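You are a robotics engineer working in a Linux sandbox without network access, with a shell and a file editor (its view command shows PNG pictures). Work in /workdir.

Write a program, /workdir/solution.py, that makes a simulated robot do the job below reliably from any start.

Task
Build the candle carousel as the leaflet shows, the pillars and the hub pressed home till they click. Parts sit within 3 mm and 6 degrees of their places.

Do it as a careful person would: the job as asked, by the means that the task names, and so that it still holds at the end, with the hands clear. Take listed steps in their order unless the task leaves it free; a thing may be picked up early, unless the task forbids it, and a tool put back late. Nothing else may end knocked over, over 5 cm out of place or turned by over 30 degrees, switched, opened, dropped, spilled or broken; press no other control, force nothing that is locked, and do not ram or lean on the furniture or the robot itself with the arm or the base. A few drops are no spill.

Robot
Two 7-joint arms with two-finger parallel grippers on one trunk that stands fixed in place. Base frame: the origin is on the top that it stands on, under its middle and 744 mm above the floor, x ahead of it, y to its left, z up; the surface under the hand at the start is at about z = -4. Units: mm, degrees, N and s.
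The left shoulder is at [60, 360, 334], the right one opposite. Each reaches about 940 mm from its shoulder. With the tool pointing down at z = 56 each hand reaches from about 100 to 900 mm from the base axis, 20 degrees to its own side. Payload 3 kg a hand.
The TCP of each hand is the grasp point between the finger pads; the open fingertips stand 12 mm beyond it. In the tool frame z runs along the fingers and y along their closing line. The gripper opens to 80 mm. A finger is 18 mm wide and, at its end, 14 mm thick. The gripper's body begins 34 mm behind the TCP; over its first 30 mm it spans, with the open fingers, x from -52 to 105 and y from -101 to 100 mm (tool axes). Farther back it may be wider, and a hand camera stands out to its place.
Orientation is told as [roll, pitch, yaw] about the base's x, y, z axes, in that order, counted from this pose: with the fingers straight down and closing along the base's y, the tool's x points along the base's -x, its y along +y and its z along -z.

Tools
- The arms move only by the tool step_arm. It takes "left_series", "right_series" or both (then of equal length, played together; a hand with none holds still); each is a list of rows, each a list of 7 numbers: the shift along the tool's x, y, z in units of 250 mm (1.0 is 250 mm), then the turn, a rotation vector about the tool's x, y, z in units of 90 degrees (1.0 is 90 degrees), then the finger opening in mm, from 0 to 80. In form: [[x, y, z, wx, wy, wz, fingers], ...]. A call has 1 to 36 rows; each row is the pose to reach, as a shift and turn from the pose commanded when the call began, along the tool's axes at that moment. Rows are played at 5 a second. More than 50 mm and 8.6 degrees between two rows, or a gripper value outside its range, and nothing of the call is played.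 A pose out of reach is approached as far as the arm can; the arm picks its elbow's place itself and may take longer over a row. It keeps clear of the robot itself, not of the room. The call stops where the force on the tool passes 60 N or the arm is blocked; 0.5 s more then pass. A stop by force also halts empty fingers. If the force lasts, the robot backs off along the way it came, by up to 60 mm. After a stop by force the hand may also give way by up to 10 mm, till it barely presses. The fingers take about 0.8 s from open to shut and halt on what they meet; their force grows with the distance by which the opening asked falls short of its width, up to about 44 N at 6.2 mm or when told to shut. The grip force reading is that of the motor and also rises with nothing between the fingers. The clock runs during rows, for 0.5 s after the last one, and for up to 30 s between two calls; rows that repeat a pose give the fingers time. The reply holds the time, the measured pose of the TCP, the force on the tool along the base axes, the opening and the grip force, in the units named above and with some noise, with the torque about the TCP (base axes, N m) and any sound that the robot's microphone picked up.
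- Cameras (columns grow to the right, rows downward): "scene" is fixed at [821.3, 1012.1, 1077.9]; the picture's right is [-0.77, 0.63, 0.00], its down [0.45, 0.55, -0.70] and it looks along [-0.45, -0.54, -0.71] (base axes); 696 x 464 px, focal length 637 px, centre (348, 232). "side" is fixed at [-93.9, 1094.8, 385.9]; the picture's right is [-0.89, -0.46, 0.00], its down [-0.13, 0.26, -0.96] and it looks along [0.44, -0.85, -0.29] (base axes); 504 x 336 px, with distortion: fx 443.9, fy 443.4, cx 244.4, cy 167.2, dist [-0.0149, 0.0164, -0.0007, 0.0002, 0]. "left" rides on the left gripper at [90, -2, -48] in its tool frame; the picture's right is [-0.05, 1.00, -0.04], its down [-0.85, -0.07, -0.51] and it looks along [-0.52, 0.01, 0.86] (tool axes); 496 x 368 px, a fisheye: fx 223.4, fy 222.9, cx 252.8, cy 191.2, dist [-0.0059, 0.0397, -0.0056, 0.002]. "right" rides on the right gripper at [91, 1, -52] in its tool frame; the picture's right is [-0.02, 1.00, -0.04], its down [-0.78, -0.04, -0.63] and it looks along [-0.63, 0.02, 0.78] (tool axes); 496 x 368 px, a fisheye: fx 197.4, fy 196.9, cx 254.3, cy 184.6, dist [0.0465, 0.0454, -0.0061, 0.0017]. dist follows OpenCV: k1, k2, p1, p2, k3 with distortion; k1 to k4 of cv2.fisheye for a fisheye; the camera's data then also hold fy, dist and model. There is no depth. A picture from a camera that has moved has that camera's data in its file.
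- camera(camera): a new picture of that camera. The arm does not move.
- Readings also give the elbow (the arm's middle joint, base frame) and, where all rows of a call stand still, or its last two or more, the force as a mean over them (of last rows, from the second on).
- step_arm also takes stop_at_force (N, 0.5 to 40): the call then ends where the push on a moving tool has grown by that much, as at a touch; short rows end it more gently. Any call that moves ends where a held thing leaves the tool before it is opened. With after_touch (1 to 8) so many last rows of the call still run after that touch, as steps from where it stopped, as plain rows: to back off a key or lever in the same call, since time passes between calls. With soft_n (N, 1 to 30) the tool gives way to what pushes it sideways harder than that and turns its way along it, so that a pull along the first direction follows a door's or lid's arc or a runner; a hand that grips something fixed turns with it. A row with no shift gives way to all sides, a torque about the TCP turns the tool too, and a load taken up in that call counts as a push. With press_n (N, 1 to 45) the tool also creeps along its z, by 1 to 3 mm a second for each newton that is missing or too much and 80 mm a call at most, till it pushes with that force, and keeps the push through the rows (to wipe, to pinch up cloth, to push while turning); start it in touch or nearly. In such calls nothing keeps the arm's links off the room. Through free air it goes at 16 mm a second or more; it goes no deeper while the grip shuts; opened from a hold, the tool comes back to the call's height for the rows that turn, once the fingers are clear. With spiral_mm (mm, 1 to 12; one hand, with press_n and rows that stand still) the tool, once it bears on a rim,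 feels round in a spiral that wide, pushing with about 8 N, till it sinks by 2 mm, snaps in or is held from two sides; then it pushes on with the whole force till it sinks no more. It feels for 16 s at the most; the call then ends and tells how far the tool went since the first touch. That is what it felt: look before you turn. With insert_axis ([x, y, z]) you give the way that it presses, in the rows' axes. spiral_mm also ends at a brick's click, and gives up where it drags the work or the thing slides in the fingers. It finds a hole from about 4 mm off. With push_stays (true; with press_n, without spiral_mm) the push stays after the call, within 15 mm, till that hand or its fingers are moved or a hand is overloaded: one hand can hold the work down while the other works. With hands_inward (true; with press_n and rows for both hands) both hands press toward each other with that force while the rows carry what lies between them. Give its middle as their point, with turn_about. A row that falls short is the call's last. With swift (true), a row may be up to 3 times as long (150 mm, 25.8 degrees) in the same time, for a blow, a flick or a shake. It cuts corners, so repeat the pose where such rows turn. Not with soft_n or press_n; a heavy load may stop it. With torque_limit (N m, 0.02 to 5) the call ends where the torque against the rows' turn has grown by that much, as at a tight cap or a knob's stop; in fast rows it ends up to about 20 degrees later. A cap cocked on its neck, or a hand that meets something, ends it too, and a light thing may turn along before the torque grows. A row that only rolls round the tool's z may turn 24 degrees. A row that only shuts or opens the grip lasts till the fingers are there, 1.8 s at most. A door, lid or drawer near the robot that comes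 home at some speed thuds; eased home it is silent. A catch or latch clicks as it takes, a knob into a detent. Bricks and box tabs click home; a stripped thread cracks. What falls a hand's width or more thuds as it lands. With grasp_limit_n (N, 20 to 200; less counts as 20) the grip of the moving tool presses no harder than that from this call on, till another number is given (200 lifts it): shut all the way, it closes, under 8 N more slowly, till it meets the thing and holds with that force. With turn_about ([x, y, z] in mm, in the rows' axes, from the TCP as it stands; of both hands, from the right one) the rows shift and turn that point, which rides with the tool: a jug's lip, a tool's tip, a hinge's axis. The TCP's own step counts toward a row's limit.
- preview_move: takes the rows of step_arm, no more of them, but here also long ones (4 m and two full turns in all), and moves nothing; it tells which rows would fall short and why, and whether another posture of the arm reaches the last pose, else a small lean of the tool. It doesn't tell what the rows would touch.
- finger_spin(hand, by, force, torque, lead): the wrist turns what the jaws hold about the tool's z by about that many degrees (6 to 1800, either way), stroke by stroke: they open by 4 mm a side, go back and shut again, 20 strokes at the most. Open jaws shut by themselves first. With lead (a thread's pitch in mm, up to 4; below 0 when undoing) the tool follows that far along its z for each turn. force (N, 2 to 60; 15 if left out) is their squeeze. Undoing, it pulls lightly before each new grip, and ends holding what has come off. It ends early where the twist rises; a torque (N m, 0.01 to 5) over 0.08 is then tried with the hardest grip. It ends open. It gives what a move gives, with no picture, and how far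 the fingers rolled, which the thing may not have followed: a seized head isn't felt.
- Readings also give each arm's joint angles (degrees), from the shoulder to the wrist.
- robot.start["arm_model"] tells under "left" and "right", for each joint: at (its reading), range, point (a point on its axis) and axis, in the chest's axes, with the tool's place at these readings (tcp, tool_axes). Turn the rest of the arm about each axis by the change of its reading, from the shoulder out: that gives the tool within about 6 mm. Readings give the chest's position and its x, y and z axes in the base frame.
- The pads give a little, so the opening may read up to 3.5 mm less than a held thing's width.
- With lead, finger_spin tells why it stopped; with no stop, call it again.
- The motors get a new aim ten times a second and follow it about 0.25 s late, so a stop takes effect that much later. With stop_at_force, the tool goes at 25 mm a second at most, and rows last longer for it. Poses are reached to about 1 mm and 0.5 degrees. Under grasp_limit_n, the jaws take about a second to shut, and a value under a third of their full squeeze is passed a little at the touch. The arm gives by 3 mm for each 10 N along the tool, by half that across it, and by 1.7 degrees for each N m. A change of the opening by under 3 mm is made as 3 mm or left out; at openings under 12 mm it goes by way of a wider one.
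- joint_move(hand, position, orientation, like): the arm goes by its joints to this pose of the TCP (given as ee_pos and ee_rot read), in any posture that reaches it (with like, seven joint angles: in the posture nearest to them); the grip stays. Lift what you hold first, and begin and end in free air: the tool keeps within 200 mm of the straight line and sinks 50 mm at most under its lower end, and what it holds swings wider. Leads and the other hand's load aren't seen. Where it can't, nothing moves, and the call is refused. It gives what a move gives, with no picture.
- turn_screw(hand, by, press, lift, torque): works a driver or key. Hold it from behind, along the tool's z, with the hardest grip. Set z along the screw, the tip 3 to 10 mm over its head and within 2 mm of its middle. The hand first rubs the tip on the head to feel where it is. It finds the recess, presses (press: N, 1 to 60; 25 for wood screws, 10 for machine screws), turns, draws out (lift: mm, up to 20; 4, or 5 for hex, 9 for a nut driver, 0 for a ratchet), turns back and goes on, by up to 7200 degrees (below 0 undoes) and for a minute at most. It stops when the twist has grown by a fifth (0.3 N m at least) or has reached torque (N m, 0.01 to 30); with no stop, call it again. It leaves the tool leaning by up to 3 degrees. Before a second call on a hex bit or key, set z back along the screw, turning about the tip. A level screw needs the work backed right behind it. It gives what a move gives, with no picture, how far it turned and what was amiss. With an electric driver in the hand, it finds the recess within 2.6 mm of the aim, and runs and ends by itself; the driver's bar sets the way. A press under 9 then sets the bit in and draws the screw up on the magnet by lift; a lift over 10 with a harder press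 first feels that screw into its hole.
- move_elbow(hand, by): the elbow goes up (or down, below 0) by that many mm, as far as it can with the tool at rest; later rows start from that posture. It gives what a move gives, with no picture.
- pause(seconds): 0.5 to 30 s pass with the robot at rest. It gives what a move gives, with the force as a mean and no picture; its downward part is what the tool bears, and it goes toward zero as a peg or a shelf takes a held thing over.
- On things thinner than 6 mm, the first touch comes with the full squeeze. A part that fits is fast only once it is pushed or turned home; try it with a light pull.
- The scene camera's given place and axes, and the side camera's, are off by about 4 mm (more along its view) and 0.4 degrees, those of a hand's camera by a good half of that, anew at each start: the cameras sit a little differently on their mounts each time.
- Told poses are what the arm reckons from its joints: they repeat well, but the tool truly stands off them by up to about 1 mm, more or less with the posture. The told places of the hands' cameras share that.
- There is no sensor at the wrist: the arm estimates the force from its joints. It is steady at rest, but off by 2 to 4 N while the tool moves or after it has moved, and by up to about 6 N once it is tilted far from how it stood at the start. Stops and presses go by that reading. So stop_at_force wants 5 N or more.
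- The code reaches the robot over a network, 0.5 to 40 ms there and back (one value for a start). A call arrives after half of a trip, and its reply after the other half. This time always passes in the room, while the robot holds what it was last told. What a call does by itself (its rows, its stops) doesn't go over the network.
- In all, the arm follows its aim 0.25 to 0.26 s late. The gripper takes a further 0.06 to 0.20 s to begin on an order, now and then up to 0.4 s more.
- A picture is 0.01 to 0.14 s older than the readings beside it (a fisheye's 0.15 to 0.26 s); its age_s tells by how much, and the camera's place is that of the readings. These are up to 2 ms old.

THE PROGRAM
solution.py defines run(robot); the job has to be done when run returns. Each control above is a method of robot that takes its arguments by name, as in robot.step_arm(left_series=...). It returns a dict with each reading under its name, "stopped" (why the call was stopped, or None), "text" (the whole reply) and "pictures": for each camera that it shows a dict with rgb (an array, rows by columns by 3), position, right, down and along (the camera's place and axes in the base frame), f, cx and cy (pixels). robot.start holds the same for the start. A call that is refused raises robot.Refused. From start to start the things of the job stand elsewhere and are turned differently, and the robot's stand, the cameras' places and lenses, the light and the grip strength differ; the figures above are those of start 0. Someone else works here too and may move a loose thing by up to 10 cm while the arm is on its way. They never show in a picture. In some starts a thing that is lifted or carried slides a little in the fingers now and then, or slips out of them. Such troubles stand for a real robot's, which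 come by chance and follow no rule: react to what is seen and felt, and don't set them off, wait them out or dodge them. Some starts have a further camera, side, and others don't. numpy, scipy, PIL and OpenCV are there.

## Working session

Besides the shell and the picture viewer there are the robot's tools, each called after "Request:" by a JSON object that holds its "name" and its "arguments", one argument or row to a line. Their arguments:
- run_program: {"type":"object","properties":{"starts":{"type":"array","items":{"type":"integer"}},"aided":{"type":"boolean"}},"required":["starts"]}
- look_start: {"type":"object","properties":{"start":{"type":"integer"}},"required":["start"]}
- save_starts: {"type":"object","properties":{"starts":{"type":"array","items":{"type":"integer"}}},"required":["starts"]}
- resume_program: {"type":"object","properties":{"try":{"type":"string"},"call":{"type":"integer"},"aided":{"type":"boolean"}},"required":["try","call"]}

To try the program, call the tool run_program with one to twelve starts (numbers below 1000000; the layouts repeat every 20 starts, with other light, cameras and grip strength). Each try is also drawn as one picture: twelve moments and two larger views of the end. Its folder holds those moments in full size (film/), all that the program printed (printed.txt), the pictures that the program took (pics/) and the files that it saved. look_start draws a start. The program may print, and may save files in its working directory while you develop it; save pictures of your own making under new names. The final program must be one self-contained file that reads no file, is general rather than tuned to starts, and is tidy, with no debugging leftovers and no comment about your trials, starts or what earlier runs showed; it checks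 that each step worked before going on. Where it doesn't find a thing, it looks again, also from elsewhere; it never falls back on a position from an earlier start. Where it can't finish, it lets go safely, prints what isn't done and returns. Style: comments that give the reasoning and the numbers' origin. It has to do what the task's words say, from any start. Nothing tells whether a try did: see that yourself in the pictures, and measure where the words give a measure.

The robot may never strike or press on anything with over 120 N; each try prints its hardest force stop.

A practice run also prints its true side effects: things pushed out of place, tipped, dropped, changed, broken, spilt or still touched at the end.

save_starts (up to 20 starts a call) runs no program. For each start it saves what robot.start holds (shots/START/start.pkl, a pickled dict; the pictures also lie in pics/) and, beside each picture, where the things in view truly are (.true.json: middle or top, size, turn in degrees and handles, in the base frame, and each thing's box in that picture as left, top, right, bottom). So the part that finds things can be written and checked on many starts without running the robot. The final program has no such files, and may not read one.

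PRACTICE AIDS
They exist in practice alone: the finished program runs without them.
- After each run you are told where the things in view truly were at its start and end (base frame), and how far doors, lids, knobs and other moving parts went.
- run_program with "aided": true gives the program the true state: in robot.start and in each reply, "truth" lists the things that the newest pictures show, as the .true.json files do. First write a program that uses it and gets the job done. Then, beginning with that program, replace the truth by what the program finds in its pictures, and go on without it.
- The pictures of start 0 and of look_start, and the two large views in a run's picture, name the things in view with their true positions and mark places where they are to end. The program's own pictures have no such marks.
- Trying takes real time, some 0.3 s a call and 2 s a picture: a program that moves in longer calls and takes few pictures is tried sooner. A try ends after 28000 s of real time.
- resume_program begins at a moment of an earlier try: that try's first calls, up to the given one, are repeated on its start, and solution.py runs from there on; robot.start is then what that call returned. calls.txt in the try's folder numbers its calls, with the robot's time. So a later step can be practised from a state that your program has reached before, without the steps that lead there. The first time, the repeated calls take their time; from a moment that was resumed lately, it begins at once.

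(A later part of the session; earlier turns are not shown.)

View /workdir/v/a.png

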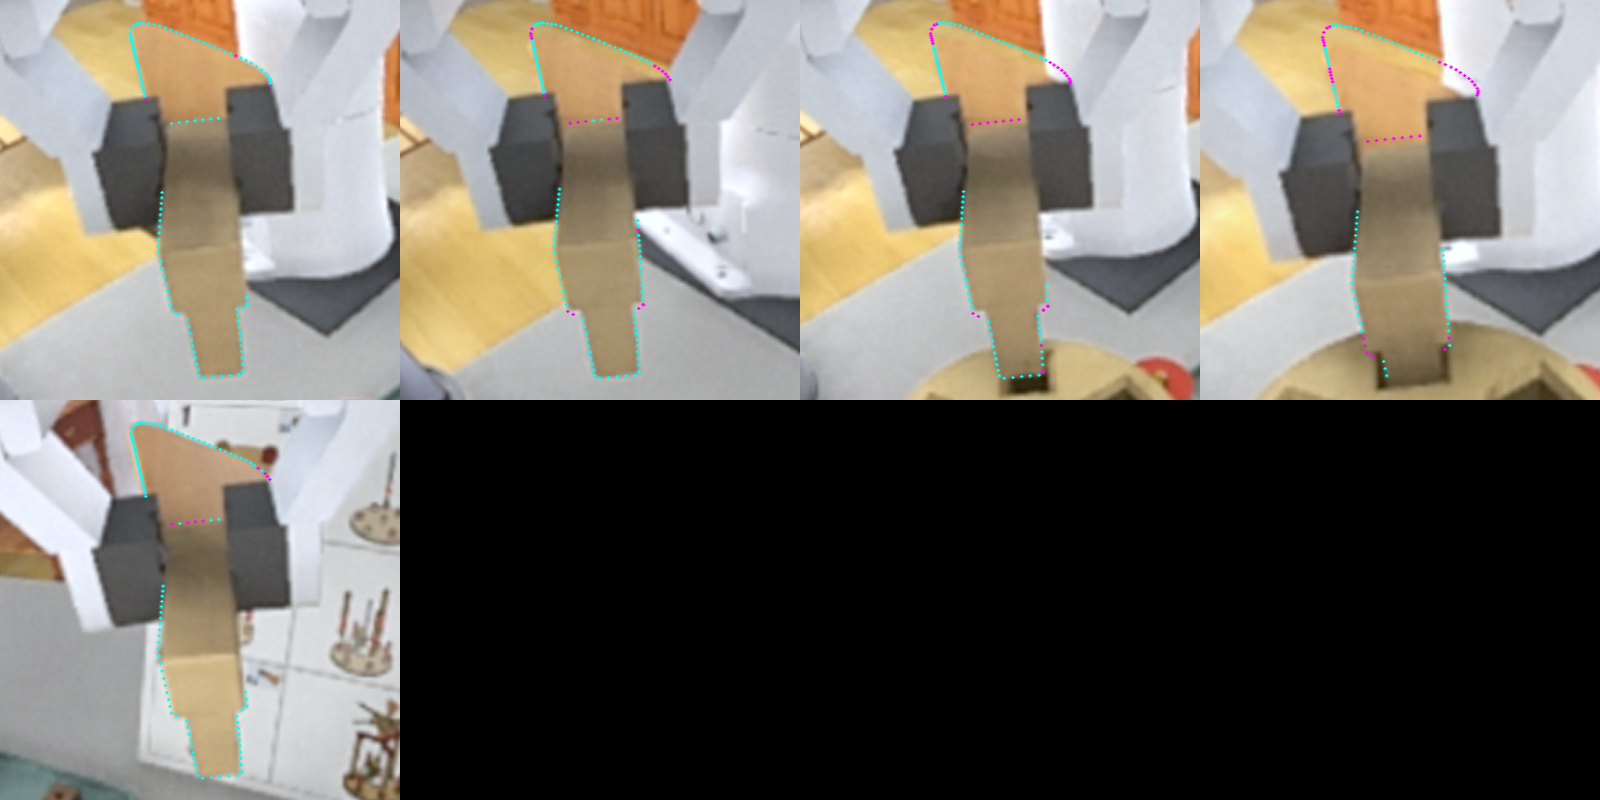

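```bash
cd /workdir; bash dev/pp.sh 044_start7 520 690 220; python3 dev/calls.py 044_start7 right 538 562; cat src/e_parts.py
```

```text
[522 643s] held pillar agr 0.95 n 142 tcp [ 0. -0. -0.] rot [-0. 0.1 -0. ] foot [ 0.2 -0. -0. ] w 16.0 
[527 649s] feel miss [ 0.1 -0.1 1.8] dF [ 1.3 -0.6 3.5]
[528 650s] >> step_arm None ['heard: snap']
[529 651s] press [(0.0, 4), (-1.2, 8), (-1.2, 4)] [ 0.5 -0.3 -1.2] [0.2 1.8 3.9]
[533 654s] check pillar agr 0.94 n 105 in seat [-0.3 -0.1 -0.4] lean 0.1 yaw -36.0 
[536 662s] PICK crown right [ 404. -381. 39.] yaw -6 tilt 10 cost 5.3 q [ -3. 2. -1. 159. 4. 29. -2.] cpu 71
[540 667s] sight crown agr 0.99 n 307 d [ 1.4 -0.2 -1.8] rot [-1.7 0.1 -0.2] |  [-0.7 -0.5 -1. ] foot 15.0 tilt 0 yaw 114.0
[542 670s] feel miss [-0.7 0. -0.2] dF [ 0.4 -0.8 0.4]
[544 671s] sight crown agr 0.99 n 724 d [0. 0.2 0.4] rot [0.1 0.1 0. ] |  [-0.8 -0.6 -1.4] foot 15.0 tilt 0 yaw 114.0
[548 674s] width 23.8 exp 26.5
[548 674s] PLACE crown right [396. -69. 200.] yaw 130 tilt 10 cost 10.8 q [ 44. -13. 0. 143. -13. 51. -78.] cpu 72
[550 678s] >> joint_move stopped (right hand): the held thing left the tool; the commanded pose is now the measured one ['heard: thud, thud']
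[551 679s] !! the crown left the fingers
[555 682s] !! check crown agr 0.08 n 156 in seat [0.5 0.8 0.1] lean 0.3 yaw 122.6 |  [ 69.3 58. -161.2] foot -39.0 tilt 141 yaw 24.0
[561 692s] !! check crown agr 0.09 n 684 in seat [0.3 1.6 0. ] lean 0.7 yaw 121.2 |  [ 70.3 58. -161.2] foot -39.0 tilt 141 yaw 24.0
[561 692s] !! crown: it has not stayed in its place
[568 701s] search crown {} [('[443.2 -34.8 5.6] lean 21.4 yaw 54.6', 0.72)] 1.6s
[568 701s] search crown {'fallen': True} [] 5.5s
[575 717s] search crown {} [] 2.3s
[575 717s] search crown {'fallen': True} [] 7.1s
[603 759s] search crown {} [] 2.7s
[603 759s] search crown {'fallen': True} [('[447.2 -27.9 43.7] lean 141.3 yaw 127.6', 0.96)] 3.5s
[603 759s] !! crown: no hand can take it
[609 772s] search crown {} [('[443.1 -36.6 26.9] lean 22.9 yaw 58.6', 0.68)] 1.5s
[609 772s] !! crown: no hand can take it
[615 782s] search crown {} [('[443.1 -36.6 27.4] lean 22.9 yaw 58.5', 0.65)] 1.5s
[615 782s] !! crown: no hand can take it
[621 792s] search crown {} [] 1.6s
[621 792s] !! crown: no hand can take it
[627 802s] search crown {} [('[440.4 -33.1 28.6] lean 19.3 yaw 55.0', 0.62)] 1.5s
[627 802s] !! crown: no hand can take it
[633 812s] search crown {} [('[442.8 -36.5 26.8] lean 22.7 yaw 58.5', 0.64)] 1.5s
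[633 812s] !! crown: no hand can take it
[639 822s] search crown {} [('[443. -36. 28.3] lean 24.6 yaw 58.1', 0.6)] 1.5s
[639 822s] !! crown: no hand can take it
[645 833s] search crown {} [('[440.9 -33.3 26.7] lean 18.4 yaw 54.9', 0.58)] 1.5s
[645 833s] !! crown: no hand can take it
[651 843s] search crown {} [('[443.1 -36.6 26.4] lean 21.9 yaw 58.7', 0.66)] 1.6s
[651 843s] !! crown: no hand can take it
[657 853s] search crown {} [('[440.6 -33.1 29.6] lean 20.6 yaw 55.0', 0.59)] 1.5s
[657 853s] !! crown: no hand can take it
[663 863s] search crown {} [('[443.2 -36.6 26.5] lean 22.2 yaw 58.5', 0.64)] 1.7s
[663 863s] !! crown: no hand can take it
[669 873s] search crown {} [] 1.6s
[669 873s] !! crown: no hand can take it
[675 883s] search crown {} [('[443.2 -36.7 26.3] lean 22.4 yaw 58.5', 0.65)] 1.4s
[675 883s] !! crown: no hand can take it
[681 893s] search crown {} [('[443.2 -36.7 26.8] lean 22.7 yaw 58.7', 0.66)] 1.6s
[681 893s] !! crown: no hand can take it
[687 903s] search crown {} [('[440.8 -32.9 28.9] lean 19.8 yaw 55.2', 0.6)] 1.5s
538 joint 405.1 -380.9 88.6 F 1.5 -0.4 0.3 w 44.1 q -9 2 5 159 3 29 -1 
539 pause 404.7 -380.8 88.7 F 1.7 -0.4 0.4 w 44.1 q -9 2 5 159 4 29 -1 
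541 step_ 406.1 -380.6 72.1 F 0.4 0.5 0.9 w 44.1 q -2 6 -2 159 2 25 1 [-4.3, 0.0, 16.4]
542 step_ 405.2 -380.5 36.6 F 0.8 -0.3 1.3 w 44.1 q -2 14 -1 157 2 20 0 [-5.8, -0.1, 34.8]
543 pause 405.0 -380.5 36.7 F 0.6 -0.1 1.6 w 44.1 q -2 14 -1 157 2 20 0 
545 step_ 406.1 -380.5 36.6 F 0.7 -0.7 1.8 w 44.1 q -1 14 -2 157 2 20 2 [-0.8, 0.2, -0.7]
546 step_ 406.0 -380.4 37.5 F -0.3 0.1 1.6 w 44.1 q -1 13 -2 157 2 20 2 [0.3, 0.1, -0.6]
547 step_ 406.0 -380.4 37.5 F -0.3 0.3 1.7 w 23.8 q -1 13 -2 157 2 20 2 [0.0, 0.0, 0.0]
548 step_ 405.9 -380.4 45.2 F -0.6 -1.8 0.9 w 23.8 q -1 12 -2 158 1 21 2 [1.4, -0.1, -7.9]
549 step_ 405.3 -380.4 85.4 F -0.5 -0.2 -1.2 w 23.8 q -1 3 -2 159 0 28 3 [7.6, 0.0, -39.3]
550 joint 397.5 -71.8 346.2 F -1.5 -1.2 -0.4 w 0.0 q 42 -18 2 136 -11 63 -80  heard: thud, thud stopped (right hand): the held thing left the tool; the commanded pose is now the measured one
551 step_ 398.8 -71.6 346.1 F -1.2 -1.3 -0.5 w 28.1 q 42 -18 2 136 -11 63 -80 [0.0, 0.0, 0.0]
552 step_ 398.8 -71.6 346.1 F -1.2 -1.4 -0.5 w 44.1 q 42 -18 2 136 -11 63 -80 [0.0, 0.0, 0.0]
553 step_ 397.5 -72.1 391.5 F -0.4 -1.5 0.4 w 44.1 q 42 -20 2 131 -10 69 -81 [7.9, -0.5, -44.3]
554 pause 397.6 -72.1 391.0 F -0.4 -1.3 0.6 w 44.1 q 42 -20 2 131 -10 69 -81 
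556 joint 411.8 -91.8 294.6 F -1.0 -1.6 2.0 w 44.1 q 35 -16 2 141 1 54 47 
557 pause 411.8 -91.7 294.7 F -0.9 -1.3 1.9 w 44.1 q 35 -15 2 141 1 54 47 
559 joint 392.1 -64.0 294.5 F -0.1 -1.5 0.9 w 44.1 q 44 -15 -2 141 -1 54 -47 
560 pause 392.1 -64.1 294.5 F -0.1 -1.3 0.6 w 44.1 q 44 -15 -2 141 -1 54 -47 
562 joint 352.5 -80.3 273.1 F 0.5 -0.4 -0.6 w 44.1 q 41 -20 3 150 1 51 53 


# The parts, measured in close pictures and brought to a base of 200 mm. Each has its origin in the
# middle of its foot. One factor, found from the base at each start, scales them all.
PILLAR_RING, CANDLE_RING, PEG_RING, VANE_RING = 74.0, 80.0, 35.0, 20.0
SPOTS = {"toadstool": ("red", 30), "bell": ("yellow", 150), "tree": ("green", 270)}
SHEET = pose((0, 0, 8), turn((0, 32.5, 0)))  # the leaflet leans back


def base_solids():
    solids = turned("wood", [(100, 14.8), (100, 17), (94.4, 22.5)]) + rod("brass", 8.8, 22.5, 46)
    for k in range(3):
        cup = polar(CANDLE_RING, 30 + 120 * k)
        solids += rod("red", 11.3, 22.5, 40, polar(PILLAR_RING, 90 + 120 * k))
        solids += rod("brass", 15.3, 22.5, 23.5, cup) + rod("brass", 10.4, 22.5, 38, cup)
    return solids


def disc_solids():
    solids = rod("white", 52, 0, 6.8) + rod("red", 8.6, 6.8, 34.5)
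    for paint, angle in SPOTS.values():
        at = polar(PEG_RING, angle)
        solids += rod(paint, 12.1, 6.8, 7, at) + rod("brass", 2.5, 6.8, 16.5, at)
    return solids


def crown_solids():
    solids = rod("red", 13.9, 0, 21)
    for angle in (90, 210, 330):
        solids += rod("red", 11.2, 0, 9, polar(PILLAR_RING, angle))
        solids += box("red", (0, PILLAR_RING), (-7.3, 7.3), (0.2, 8.7), upright((0, 0, 0), angle))
    return solids


def hub_solids():
    solids = rod("brass", 8.6, 0, 16) + turned("wood", [(24.7, 16), (29.1, 20.7), (29.1, 39.2)])
    for angle in range(0, 360, 60):
        solids += box("dark", (-4.6, 4.6), (-4.6, 4.6), (39.2, 39.3), upright(polar(VANE_RING, angle), angle))
    return solids


def vane_solids():
    """The blade points along x and is pitched about it."""
    blade = [(x, side * y, z) for x, y in ((32, 9.2), (86.2, 19.7), (90.7, 18), (93.8, 13.5))
             for side in (-1, 1) for z in (-1, 1)]
    return (box("wood", (-4, 4), (-4, 4), (0, 17.5)) + box("wood", (-5, 34.8), (-6, 6), (17.5, 31))
            + hull("orange", apply(pose((0, 0, 24.6), turn((30.4, 0, 0))), blade)))


def leaflet_solids():
    """An A3 sheet on its stand, with its boldest drawings as ellipses."""
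    solids = box("white", (0, 5), (-207, 207), (0, 297), SHEET)
    angles = np.radians(np.arange(0, 360, 45))
    for y, z, wide, high in ((152, 211, 47, 28), (-119, 44, 35, 35), (29, 23, 23, 14), (-146, 136, 13, 12)):
        solids += hull("print", apply(SHEET, [(x, y + wide * np.cos(a), z + high * np.sin(a))
                                              for a in angles for x in (-0.1, 0)]))
    return solids


def tray_solids():
    """The right tray. Its origin is under the middle of the vanes' rack, which runs along x."""
    solids = box("tray", (-156, 156), (-116, 165), (0, 5)) + box("brown", (-136.5, 136.5), (-11, 11), (5, 31.5))
    for xs, ys in (((-156, -152), (-116, 165)), ((152, 156), (-116, 165)),
                   ((-156, 156), (-116, -112)), ((-156, 156), (161, 165))):
        solids += box("tray", xs, ys, (0, 14.7))
    return solids


COLLAR = rod("brass", 7, 26.8, 30)
FOOT = rod("wood", 11, 0, 14)
SOLIDS = {
    "leaflet": leaflet_solids(),
    "tray": tray_solids(),
    "block": box("brown", (-10, 10), (-10, 10), (0, 24)) + COLLAR,  # the spindle stands in it
    "base": base_solids(),
    "spindle": turned("steel", [(1.3, 0), (3, 2.5), (3, 202), (2.2, 202), (2.2, 213), (0.8, 215)]) + COLLAR,
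    "disc": disc_solids(),
    "bell": FOOT + turned("yellow", [(14.1, 13.5), (10.2, 25), (9.4, 34), (8.4, 38.5), (5, 45), (2.8, 45), (2.8, 50)]),
    "toadstool": FOOT + turned("white", [(7.4, 14), (6, 31)]) + turned("red", [(7, 31), (14, 33), (13.3, 39.7)])
    + turned("white", [(13.3, 39.7), (12, 42.2)]) + turned("red", [(12, 42.2), (6.7, 48)]),
    "tree": FOOT + turned("green", [(13.9, 13.7), (7, 29), (11.4, 29), (5.7, 44.5), (7.9, 44.5), (1.3, 62)]),
    "candle": turned("red", [(5.9, 0), (6.9, 1.5), (7, 66), (3.7, 72.2)]),
    "pillar": turned("wood", [(4.8, 0), (4.8, 16), (8.9, 16), (9, 26.6), (7.1, 32.5), (8.9, 37.6), (7.7, 45.7),
                              (8.6, 94.4), (7.5, 151), (8.9, 154.6), (8.9, 166.4)]) + rod("brass", 2.8, 166.4, 178),
    "crown": crown_solids(),
    "hub": hub_solids(),
    "vane": vane_solids(),
}


def finger_shape(opening):
    """The fingers and the gripper's body as its camera sees them."""
    solids = hull("white", [(sx * x, sy * 103, z) for sx in (-1, 1) for sy in (-1, 1)
                            for x, z in ((16, -34), (21, -45), (22, -100))])
    for side in (-1, 1):
        def section(x, ys, z):
            return [(sx * x, side * (opening / 2 + y), z) for sx in (-1, 1) for y in ys]
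        for paint, ys in (("dark", (0, 9.45)), ("white", (9.45, 14.5))):
            solids += hull(paint, section(8.65, ys, -5.85) + section(8.65, ys, 9) + section(6.65, ys, 11))
        solids += hull("white", section(8.65, (9.45, 14.5), -5.85) + section(10.5, (18, 26), -25))
        solids += hull("white", section(10.5, (8, 26), -24) + section(10.5, (8, 26), -36))
    return Shape(solids)


def hand_shape(opening, lens):
    """All that rides on the tool, for clearances; lens is the camera's place in the tool's frame."""
    solids = hull("white", [(sx * x, sy * y, z) for sx in (-1, 1) for sy in (-1, 1)
                            for x, y, z in ((16, 102, -34), (21, 104, -45), (23, 104, -92), (20, 95, -102))])
    for side in (-1, 1):
        def section(x, ys, z):
            return [(sx * x, side * (opening / 2 + y), z) for sx in (-1, 1) for y in ys]
        solids += hull("white", section(9, (0, 14.5), -6) + section(9, (0, 14.5), 10) + section(7, (0, 14.5), 12))
        solids += hull("white", section(9, (6, 14.5), -6) + section(10.5, (6, 26), -25) + section(10.5, (6, 26), -34))
    solids += box("dark", (-52, -20), (-20, 20), (-90, -45))  # a box on the gripper's back
    solids += hull("dark", [lens + (x, y, z) for x, z in ((-16, -5), (4, 8), (25, -16), (5, -32)) for y in (-14, 14)])
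    solids += hull("dark", [end + (0, y, z) for end in (vec(25, 0, -94), lens + (-6, 0, -19))
                            for y in (-6, 6) for z in (-6, 6)])  # the camera's stalk
    solids += rod("white", 33, -112, -90) + rod("white", 46, -190, -112)  # flange and wrist
    solids += box("dark", (40, 88), (-18, 18), (-150, -116), upright((0, 0, 0), -135))  # the wrist's handle
    return Shape(solids)
```

View /workdir/runs/044_start7/film.png

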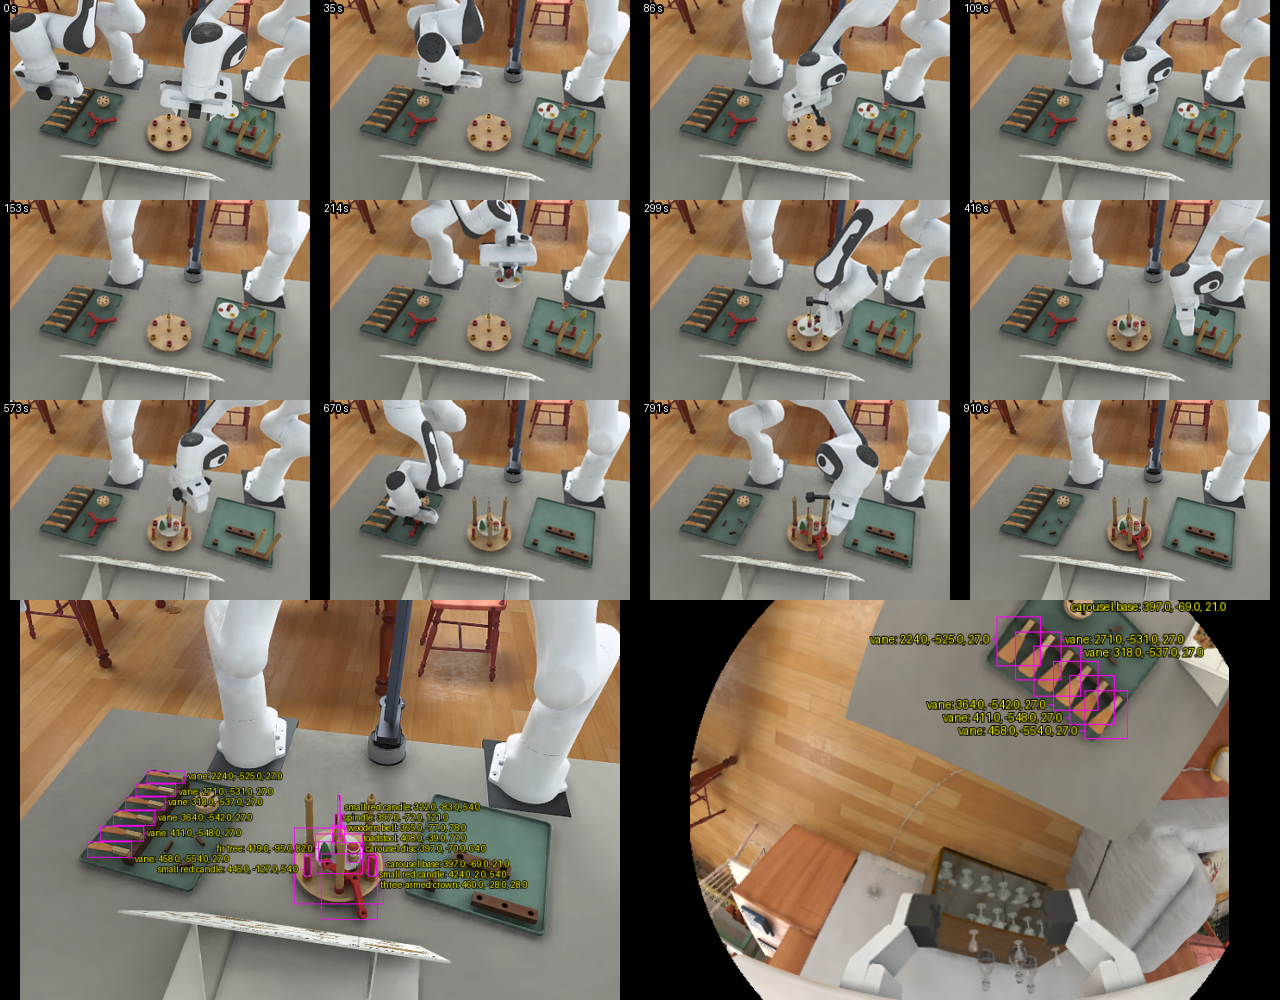

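```bash
cd /workdir; for f in runs/0[2-4]*/printed.txt; do d=$(dirname $f); if ! grep -q "^DROP\|DROP=" $d/solution.py 2>/dev/null; then grep -H "left the fingers" $f | head -2 | cut -c1-110; fi; done; ls -d runs/0[3-4]* | cut -c6-8 | uniq -c | tr '\n' ' '; cat dev/kinsim.py; cat dev/x_drop.py
```

```text
runs/021_start10/printed.txt:[839 921s] !! vane: the vane left the fingers
runs/021_start5/printed.txt:[604 699s] !! hub: the hub left the fingers
runs/021_start7/printed.txt:[297 391s] !! tree: the tree left the fingers
runs/026_start19/printed.txt:[261 358s] !! bell: the tree left the fingers
runs/033_start7/printed.txt:[336 438s] !! tree: the tree left the fingers
runs/033_start7/printed.txt:[389 516s] !! tree: the tree left the fingers
runs/042_start21/printed.txt:[263 389s] !! spindle: the spindle left the fingers
runs/044_start44/printed.txt:[82 132s] !! the spindle left the fingers
runs/044_start7/printed.txt:[551 679s] !! the crown left the fingers
      1 030       1 031       1 032       6 033       1 034       1 035      12 036       1 037       1 038       1 039       1 040       1 041      12 042       6 043      12 044 "kinsim.py from to [drop|kind] [v]: plans and travels on jittered layouts with an ideal robot and no vision"
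import sys,glob,pickle,types,time,subprocess,os,io,zlib,traceback
p=f'/tmp/ks_{os.getpid()}.py'; subprocess.run(['python3','/workdir/dev/build.py','final','out='+p],capture_output=True)
H=open('/workdir/dev/hooks.py').read()
exec(compile(open(p).read(),p,'exec')); exec(H[H.index('class Un('):H.index('def snap(')]); exec(H[H.index('def upgrade('):H.index('real_run=')])
import builtins; np.set_printoptions(suppress=True,precision=1,linewidth=200)
LAY={}
for f in sorted(glob.glob('/workdir/runs/019_*/snaps.pkl')+glob.glob('/workdir/runs/02[16]_*/snaps.pkl')+glob.glob('/workdir/runs/033_*/snaps.pkl')): LAY[int(f.split('start')[1].split('/')[0])%20]=f
MODE=sys.argv[3] if len(sys.argv)>3 else ''; V='v' in sys.argv[3:]
class Fake:
    class Refused(Exception): pass
    def reply(s,stopped=None):
        o={'stopped':stopped}
        for a in B.arms:
            T=s.T[a.name]; o.update({a.name+'_ee_rot':Rotation.from_matrix(T[:3,:3]@FINGERS_DOWN).as_euler('xyz',degrees=True),a.name+'_ee_pos':T[:3,3],a.name+'_joint angles':s.q[a.name],a.name+'_wrist_force':(0,0,0),a.name+'_gripper_width':s.w[a.name]})
        return o
    def pause(s,seconds): return s.reply()
    def joint_move(s,hand,position,orientation,like):
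        a=B.arms[hand=='right']; s.q[hand]=vec(*like); s.T[hand]=a.chain.forward(s.q[hand])[0]; return s.reply()
    def step_arm(s,**k):
        hand='left' if 'left_series' in k else 'right'; a=B.arms[hand=='right']; T0=s.T[hand]
        for r in np.array(k[hand+'_series']):
            T=T0@pose(r[:3]*250,turn(r[3:6]*90)); q=a.chain.solve(T,s.q[hand])
            if q is None:
                if V: builtins.print('     stuck',T0[:3,3],s.T[hand][:3,3],T[:3,3],s.q[hand],[f.name for f in traceback.extract_stack()[-7:-3]])
                break
            s.q[hand],s.T[hand],s.w[hand]=q,T,r[6] or s.shut[hand]
        return s.reply()
LOG=[]
def print(*a):
    LOG.append(' '.join(map(str,a)))
    if V: builtins.print('   ',*a)
NS=types.SimpleNamespace
Arm.look=lambda s:NS(); Lookout.watch=lambda s,a:NS(); Builder.sight=lambda s,t,v:NS(pose=t.pose); Builder.check=lambda s,*a:None
Builder.sight_held=lambda s,*a,**k:None; Builder.press=lambda s,a,seat:a.heard.add('snap')
if os.environ.get('ACROSS'):
    def sh(s,*a,**k):
        t=time.process_time(); o=s.arm.other; P=[]; Arm.look=lambda a:P.append((a.pose[:3,3].round(),a.joints.round())) or NS()
        v=o.look_across(s.arm.held.middle); builtins.print(s.arm.held.kind[:4],round(norm(P[0][0]-s.arm.held.middle)) if v else 'NONE',f'{time.process_time()-t:.0f}s',end='; ')
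    Builder.sight_held=sh
def loc(s,t,views,*a): t.lost=not views; return bool(views)
Lookout.locate=loc; World.rack_has_risen=lambda *a:False
opick,oplace=Builder.pick,Builder.place
def drop(w,th,centre,spread,standing=False):
    sh=th.shape
    for _ in range(500):
        if standing: T=upright(th.pose[:3,3]*UP,rng.uniform(0,360))
        else:
            rests=[d for d in sh.rests if (abs(d[2])<0.7 or th.kind in THREADED+('vane',))]
            R=turn(UP*rng.uniform(0,360))@turn_onto(rests[rng.integers(len(rests))]+1e-6,-UP)
            T=pose((*-(R@sh.middle)[:2],w.table+4.8-(sh.skin@R[2]).min()),R)
        T=shifted(T,(*(centre[:2]+rng.normal(size=2)*spread),0)); spread*=1.01
        b=w.obstacles([th,w.the('tray')]); tr=w.the('tray')
        if sh.distance(apply(inverse(T),b[:,:3])).min()>(8 if standing else 0.5) and tr.shape.distance(apply(inverse(tr.pose)@T,sh.skin)).min()>-1.5 and apply(T,sh.skin)[:,0].min()>170: return T
    return th.pose
def pick(s,stand,grip):
    global DROP
    th=stand.subject; COST.append((round(stand.cost+stand.strain),'pick '+th.kind))
    if V: builtins.print('PICK',th.kind,stand.arm.name,stand.tool[:3,3].round(),stand.tool[:3,2],round(stand.cost,1),round(stand.strain,1),stand.posture.round(),grip.point)
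    home=th.pose; opick(s,stand,grip)
    if DROP and th.kind==DROP[0]:
        DROP[1]-=1
        if DROP[1]<0:
            DROP=None; th.attach(None); th.pose=home; th.pose=drop(s.world,th,th.middle,30); th.lost=True; th.staged=False; stand.arm.grip(30)
            raise Slipped(f'DROP {th.kind} {th.middle.round()} z {th.pose[:3,2]}')
def place(s,stand):
    k=stand.arm.held.kind; COST.append((round(stand.cost+stand.strain),'place '+k))
    if V: builtins.print('PLACE',k,stand.arm.name,stand.tool[:3,3].round(),stand.tool[:3,2],round(stand.cost,1),round(stand.strain,1),stand.posture.round())
    oplace(s,stand)
    if KIND and not DROP and all(t.seat in s.seats.values() for kk in (SPOTS if KIND in SPOTS else [KIND]) for t in s.world.all(kk)): raise Done()
otake=Builder.take_hold
def take(s,stand,grip): REC.shut[stand.arm.name]=grip.width*s.world.scale-1; otake(s,stand,grip)
Builder.take_hold=take
class Done(BaseException): pass
Builder.pick,Builder.place=pick,place
ok=0
for seed in range(int(sys.argv[1]),int(sys.argv[2])):
    rng=np.random.default_rng(seed); REC=Fake(); S=pickle.load(open(LAY.get(seed%20,LAY[3]),'rb')); B=Un(io.BytesIO(zlib.decompress(S[min(S)]))).load(); upgrade(B); w=B.world
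    B.lookout=Lookout(w,B.arms)
    REC.q={a.name:a.joints for a in B.arms}; REC.T={a.name:a.pose for a in B.arms}; REC.w={a.name:a.width for a in B.arms}; REC.shut={}
    if seed>=20:
        figs=[w.the(k) for k in SPOTS]; ps=[t.pose for t in figs]
        for t,i in zip(figs,rng.permutation(3)): t.pose=ps[i]
        for t in figs+w.all('hub')+w.all('disc'):
            for _ in range(20):
                T=shifted(t.pose,(*rng.uniform(-10,10,2),0))
                if t.shape.distance(apply(inverse(T),w.obstacles([t,w.the('tray')])[:,:3])).min()>14: t.pose=T; break
        for k in ('base','disc','hub'): w.the(k).pose=w.the(k).pose@upright((0,0,0),rng.uniform(0,360))
        M=upright((*rng.uniform(-15,15,2),0),rng.uniform(-1.5,1.5))
        for t in w.things: t.pose=M@t.pose
    KIND=DROP=None
    if MODE not in ('','v'):
        KIND=str(rng.choice(['spindle','disc',*SPOTS,'candle','pillar','crown','hub','vane'] if MODE=='drop' else list(SPOTS) if MODE=='fig' else [MODE])); DROP=[KIND,rng.integers(COUNTS[KIND])]
        for step in STEPS:
            if any(p[0]==KIND for p in step): break
            for seat in B.open_seats(step):
                t=next(t for t in w.all(seat.kind) if not t.seat); t.attach(seat.owner,seat); t.pose=seat.pose
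    LOG.clear(); COST=[]; t0=time.process_time(); res='ok'
    try: B.build(); B.park()
    except Done: pass
    except Failed as e: res='FAILED'
    except Exception: res='CRASH '+traceback.format_exc()[-600:]
    ok+=res=='ok'; u=[l for i,l in enumerate(LOG) if l not in LOG[:i]]
    if res!='ok' or len(LOG)>bool(KIND)*2 or V: builtins.print(seed,res,f'{time.process_time()-t0:.0f}s',len(LOG),u[:5],max(COST,default=''),flush=True)
builtins.print('ok',ok)

# forced slip, for practice: DROPS maps a hash of the start to (kind, calls after the pick)
_st={'left':None}
@wrapm(Builder,'pick')
def _(old,s,stand,grip):
    r=old(s,stand,grip)
    if _st['left'] is None and stand.subject.kind==DROP[0]: _st.update(left=DROP[1],arm=stand.arm)
    return r
@wrapm(Arm,'call')
def _(old,s,control,**k):
    if _st['left'] is not None and s is _st['arm']:
        _st['left']-=1
        if _st['left']==-1 and s.held:
            D('!! FORCED DROP',s.held.kind,s.pose[:3,3].round()); row=lambda w:[[0,0,0,0,0,0,w]]
            REC.step_arm(**{s.name+'_series':row(s.width+7)*3}); REC.step_arm(**{s.name+'_series':row(0)*2})
    return old(s,control,**k)
```

```bash
cd /workdir; cat src/a_head.py; sed -n 60,165p src/d_solid.py; grep -n "^def \|^class " src/b_geom.py; grep -n -A6 "def tool_axes" src/b_geom.py; cat dev/ed.py; grep -n "wrapm\|^def " dev/hooks.py | head -40
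```

```text
"""Builds the candle carousel of the leaflet with two arms and their hand cameras."""
import re
from collections import namedtuple
from functools import cached_property
from itertools import product

import cv2
import numpy as np
from scipy import ndimage
from scipy.spatial import ConvexHull
from scipy.spatial.distance import cdist
from scipy.spatial.transform import Rotation

            mesh = ConvexHull(corners * scale)
            self.core += [(0.4 * mesh.points.mean(0) + 0.6 * corner, paint) for corner in mesh.points[::3]]
            self.hulls.append((np.unique(mesh.equations.round(5), axis=0), paint))
            for face, others in enumerate(mesh.neighbors):
                for k, other in enumerate(others):
                    if face < other and mesh.equations[face, :3] @ mesh.equations[other, :3] < 0.999:
                        self.edges.append(mesh.points[np.delete(mesh.simplices[face], k)])
        self.rims = np.unique(np.vstack([self.cones[:, :4], self.cones[:, [0, 1, 4, 5]]]), axis=0)
        self.skin = self._skin()
        self.middle = (self.skin.min(0) + self.skin.max(0)) / 2
        self.radius = norm(self.skin - self.middle).max() + 3

    @staticmethod
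    def _core(x, y, r0, z0, r1, z1, paint):
        if r1 > 20 or z1 - z0 < 0.5:
            return [(vec(x, y, 0) + polar(r1 - 5, angle, z1), int(paint)) for angle in range(0, 360, 60)]
        return [(point, int(paint)) for point in spread(vec(x, y, z0), vec(x, y, z1), 15)[0]]

    @staticmethod
    def _ring(x, y, radius, z, spacing):
        count = 2 * max(3, int(np.pi * radius / spacing))
        angle = np.arange(count) * 2 * np.pi / count
        c, s = np.cos(angle), np.sin(angle)
        return np.c_[x + radius * c, y + radius * s, z + 0 * c], np.c_[-s, c, 0 * c]

    def _skin(self):
        """Points about 6 mm apart on the edges and the round walls."""
        points = [np.vstack([a, b, spread(a, b, 6)[0]]) for a, b in self.edges]
        for x, y, r0, z0, r1, z1, _ in self.cones:
            for share in np.linspace(0, 1, 2 + int((z1 - z0) / 6)):
                points.append(self._ring(x, y, r0 + share * (r1 - r0), z0 + share * (z1 - z0), 6)[0])
        points = np.vstack(points)
        return points[np.unique(np.round(points / 2.5), axis=0, return_index=True)[1]]

    @cached_property
    def rests(self):
        """The directions, at least 20 degrees apart, that point down when the shape has come to rest on a floor."""
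        points, found = self.skin - self.skin.mean(0), []
        planes = ConvexHull(points).equations
        around = np.array([turn(polar(tip, angle)) @ UP for tip in (4, 15) for angle in range(0, 360, 30)])
        for plane in planes[np.argsort(-planes[:, 3])]:
            down, height = plane[:3], -plane[3]
            # It rests where no small turn would lower its middle.
            lowest = (points @ turn_onto(UP, down + 1e-6) @ around.T).max(0).min()
            if lowest > height - 0.2 and all(down @ other < 0.94 for other in found):
                found.append(down)
        return found

    def creases(self, eye, spacing):
        """Points and tangents of all lines that may be an outline as seen from eye."""
        lines = [spread(a, b, spacing) for a, b in self.edges]
        lines += [self._ring(*rim, spacing) for rim in self.rims]
        for x, y, r0, z0, r1, z1, _ in self.cones:
            away = eye - vec(x, y, 0)
            cosine = (r0 + (r1 - r0) * (eye[2] - z0) / (z1 - z0)) / max(norm(away[:2]), 1e-6)
            if abs(cosine) < 1 and z1 - z0 > 1:
                for side in (-1, 1):
                    angle = bearing(away) + side * np.degrees(np.arccos(cosine))
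                    a, b = vec(x, y, 0) + polar(r0, angle, z0), vec(x, y, 0) + polar(r1, angle, z1)
                    shortening = norm(np.cross(unit(b - a), unit(a - eye)))
                    lines.append(spread(a, b, spacing / max(shortening, 0.1)))
        return np.vstack([line[0] for line in lines]), np.vstack([line[1] for line in lines])

    def cast(self, eye, rays):
        """How far each ray from eye goes till it meets the shape (inf if never), and the paint there."""
        depths, paints = [], []
        with np.errstate(all="ignore"):
            if len(self.cones):
                x, y, r0, z0, r1, z1, paint = self.cones.T[:, :, None]
                slope = (r1 - r0) / (z1 - z0)
                ox, oy, radius = eye[0] - x, eye[1] - y, r0 + slope * (eye[2] - z0)
                dx, dy, dz = rays.T
                a = dx * dx + dy * dy - (slope * dz) ** 2
                b = ox * dx + oy * dy - radius * slope * dz
                c = ox * ox + oy * oy - radius * radius
                ends = (z0 - eye[2]) / dz, (z1 - eye[2]) / dz
                enter, leave = np.maximum(np.minimum(*ends), 0), np.maximum(*ends)
                depth = np.where(((a * enter + 2 * b) * enter + c <= 0) & (leave > 0), enter, np.inf)
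                for sign in (-1, 1):
                    wall = (-b + sign * np.sqrt(b * b - a * c)) / a
                    depth = np.where((wall > enter) & (wall < leave) & (wall < depth), wall, depth)
                depths += list(depth)
                paints += list(paint[:, 0])
            for planes, paint in self.hulls:
                facing = planes[:, :3] @ rays.T
                reach = -(planes[:, :3] @ eye + planes[:, 3])[:, None] / facing
                enter = np.where(facing < 0, reach, 0).max(0)
                leave = np.where(facing >= 0, reach, np.inf).min(0)
                depths.append(np.where(enter < leave, enter, np.inf))
                paints.append(paint)
        depths = np.array(depths)
        return depths.min(0), np.array(paints, int)[depths.argmin(0)]

    def distance(self, points):
        """A lower bound of the points' distances from the shape; below 0 inside."""
        best = np.full(len(points), np.inf)
        for planes, _ in self.hulls:
            best = np.minimum(best, (planes[:, :3] @ points.T + planes[:, 3:]).max(0))
        for x, y, r0, z0, r1, z1, _ in self.cones:
            radial = np.hypot(points[:, 0] - x, points[:, 1] - y) - max(r0, r1)
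            best = np.minimum(best, np.maximum(radial, np.maximum(z0 - points[:, 2], points[:, 2] - z1)))
        return best

    def clearance(self, other, T):
        """How far another shape, at T in this one's frame, stays from it."""
        return min(self.distance(apply(T, other.skin)).min(), other.distance(apply(inverse(T), self.skin)).min())
9:class Failed(Exception):
13:class Missing(Failed):
17:class Refused(Failed):
21:class Changed(Failed):
25:class Slipped(Failed):
29:def vec(*values):
33:def norm(v):
37:def unit(v):
41:def wrap(angle, period=360.0):
45:def polar(radius, angle, z=0.0):
49:def bearing(v):
53:def angle_between(a, b):
57:def turn(rotvec):
61:def turn_of(matrix):
65:def turn_onto(a, b):
70:def pose(position=(0, 0, 0), axes=None):
78:def upright(position, yaw=0.0):
82:def inverse(T):
86:def apply(T, points):
90:def shifted(T, by):
94:def between(A, B, share):
100:def lean_of(T):
104:def tool_axes(yaw, tilt=0.0):
104:def tool_axes(yaw, tilt=0.0):
105-    """Fingers down, tilted about their closing line (above 0 the camera rises), then yawed.
106-
107-    At yaw 0 the camera is on the robot's side of the fingers.
108-    """
109-    return turn(UP * yaw) @ turn((0, tilt, 0)) @ FINGERS_DOWN
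110-
def sub(f,a,b):
    import glob
    p=glob.glob(f'/workdir/src/{f}*.py')[0] if '/' not in f else f; s=open(p).read()
    assert s.count(a)==1,(f,s.count(a),a[:80]); open(p,'w').write(s.replace(a,b))
def span(f,a,z,b):
    "replace from a up to (not including) z"
    import glob
    p=glob.glob(f'/workdir/src/{f}*.py')[0] if '/' not in f else f; s=open(p).read()
    assert s.count(a)==1,(f,s.count(a),a[:80]); i=s.index(a); j=s.index(z,i+1) if z else len(s); open(p,'w').write(s[:i]+b+s[j:])
22:def D(*a): builtins.print(f'[{REC.n} {REC.clock:.0f}s]',*a)
23:def print(*a): D('!!',*a)
24:def P(T): return f'{T[:3,3].round(1)} lean {lean_of(T):.1f} yaw {bearing(T[:3,0]):.1f}'
25:def wrapm(cls,name):
30:def TR(thing):
34:@wrapm(View,'__init__')
35:def _(old,s,camera,picture,opening): old(s,camera,picture,opening); s.n=picture.get('n')
36:@wrapm(Sighting,'__init__')
37:def _(old,s,members,views,guess,*a,**k):
39:def keep(tag,S):
41:@wrapm(Builder,'sight')
42:def _(old,s,thing,views,*a,**k):
48:@wrapm(Builder,'sits_right')
49:def _(old,s,thing,views,*a,**k):
52:@wrapm(Builder,'sight_held')
53:def _(old,s,view,*a,**k):
59:@wrapm(Arm,'feel')
60:def _(old,s,goal,*a,**k):
63:    @wrapm(Builder,nm)
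69:@wrapm(Builder,'press')
70:def _(old,s,arm,*a):
74:@wrapm(Lookout,'adopt')
75:def _(old,s,T,size):
77:@wrapm(World,'search')
78:def _(old,s,kind,*a,**k):
80:@wrapm(World,'rack_has_risen')
81:def _(old,s,thing,*a):
91:def snap(b):
95:@wrapm(Builder,'slide_tray')
96:def _(old,s,path,back):
98:@wrapm(Builder,'free_vanes')
99:def _(old,s,seats):
103:@wrapm(Builder,'__init__')
104:def _(old,s,robot):
110:def upgrade(s):
122:def run(robot):
```

```bash
cd /workdir; cat > dev/swung.py <<'E'
"swung.py NNN..: calls at which an elbow was swung far aside or folded to its limit"
import sys,glob,pickle
for pat in sys.argv[1:]:
  for d in sorted(glob.glob(f'/workdir/runs/{pat}_*')):
    try: L=pickle.load(open(d+'/log.pkl','rb'))
    except Exception: continue
    out=[]
    for h in ('left','right'):
        was=False
        for i,(nm,k,o) in enumerate(L):
            if isinstance(o,dict) and h+'_joint angles' in o:
                q=o[h+'_joint angles']; now=abs(q[2])>45
                if now!=was: out.append(f"{h[0]}{i}{'+' if now else '-'}"+(str([round(x) for x in q]) if now else ''))
                was=now
    if out: print(d.split('/')[-1],*out[:8])
E
python3 dev/swung.py 036 042 044
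```

```text
044_start49 l169+[-66, 54, 88, 169, 124, 19, -24] l199-
```

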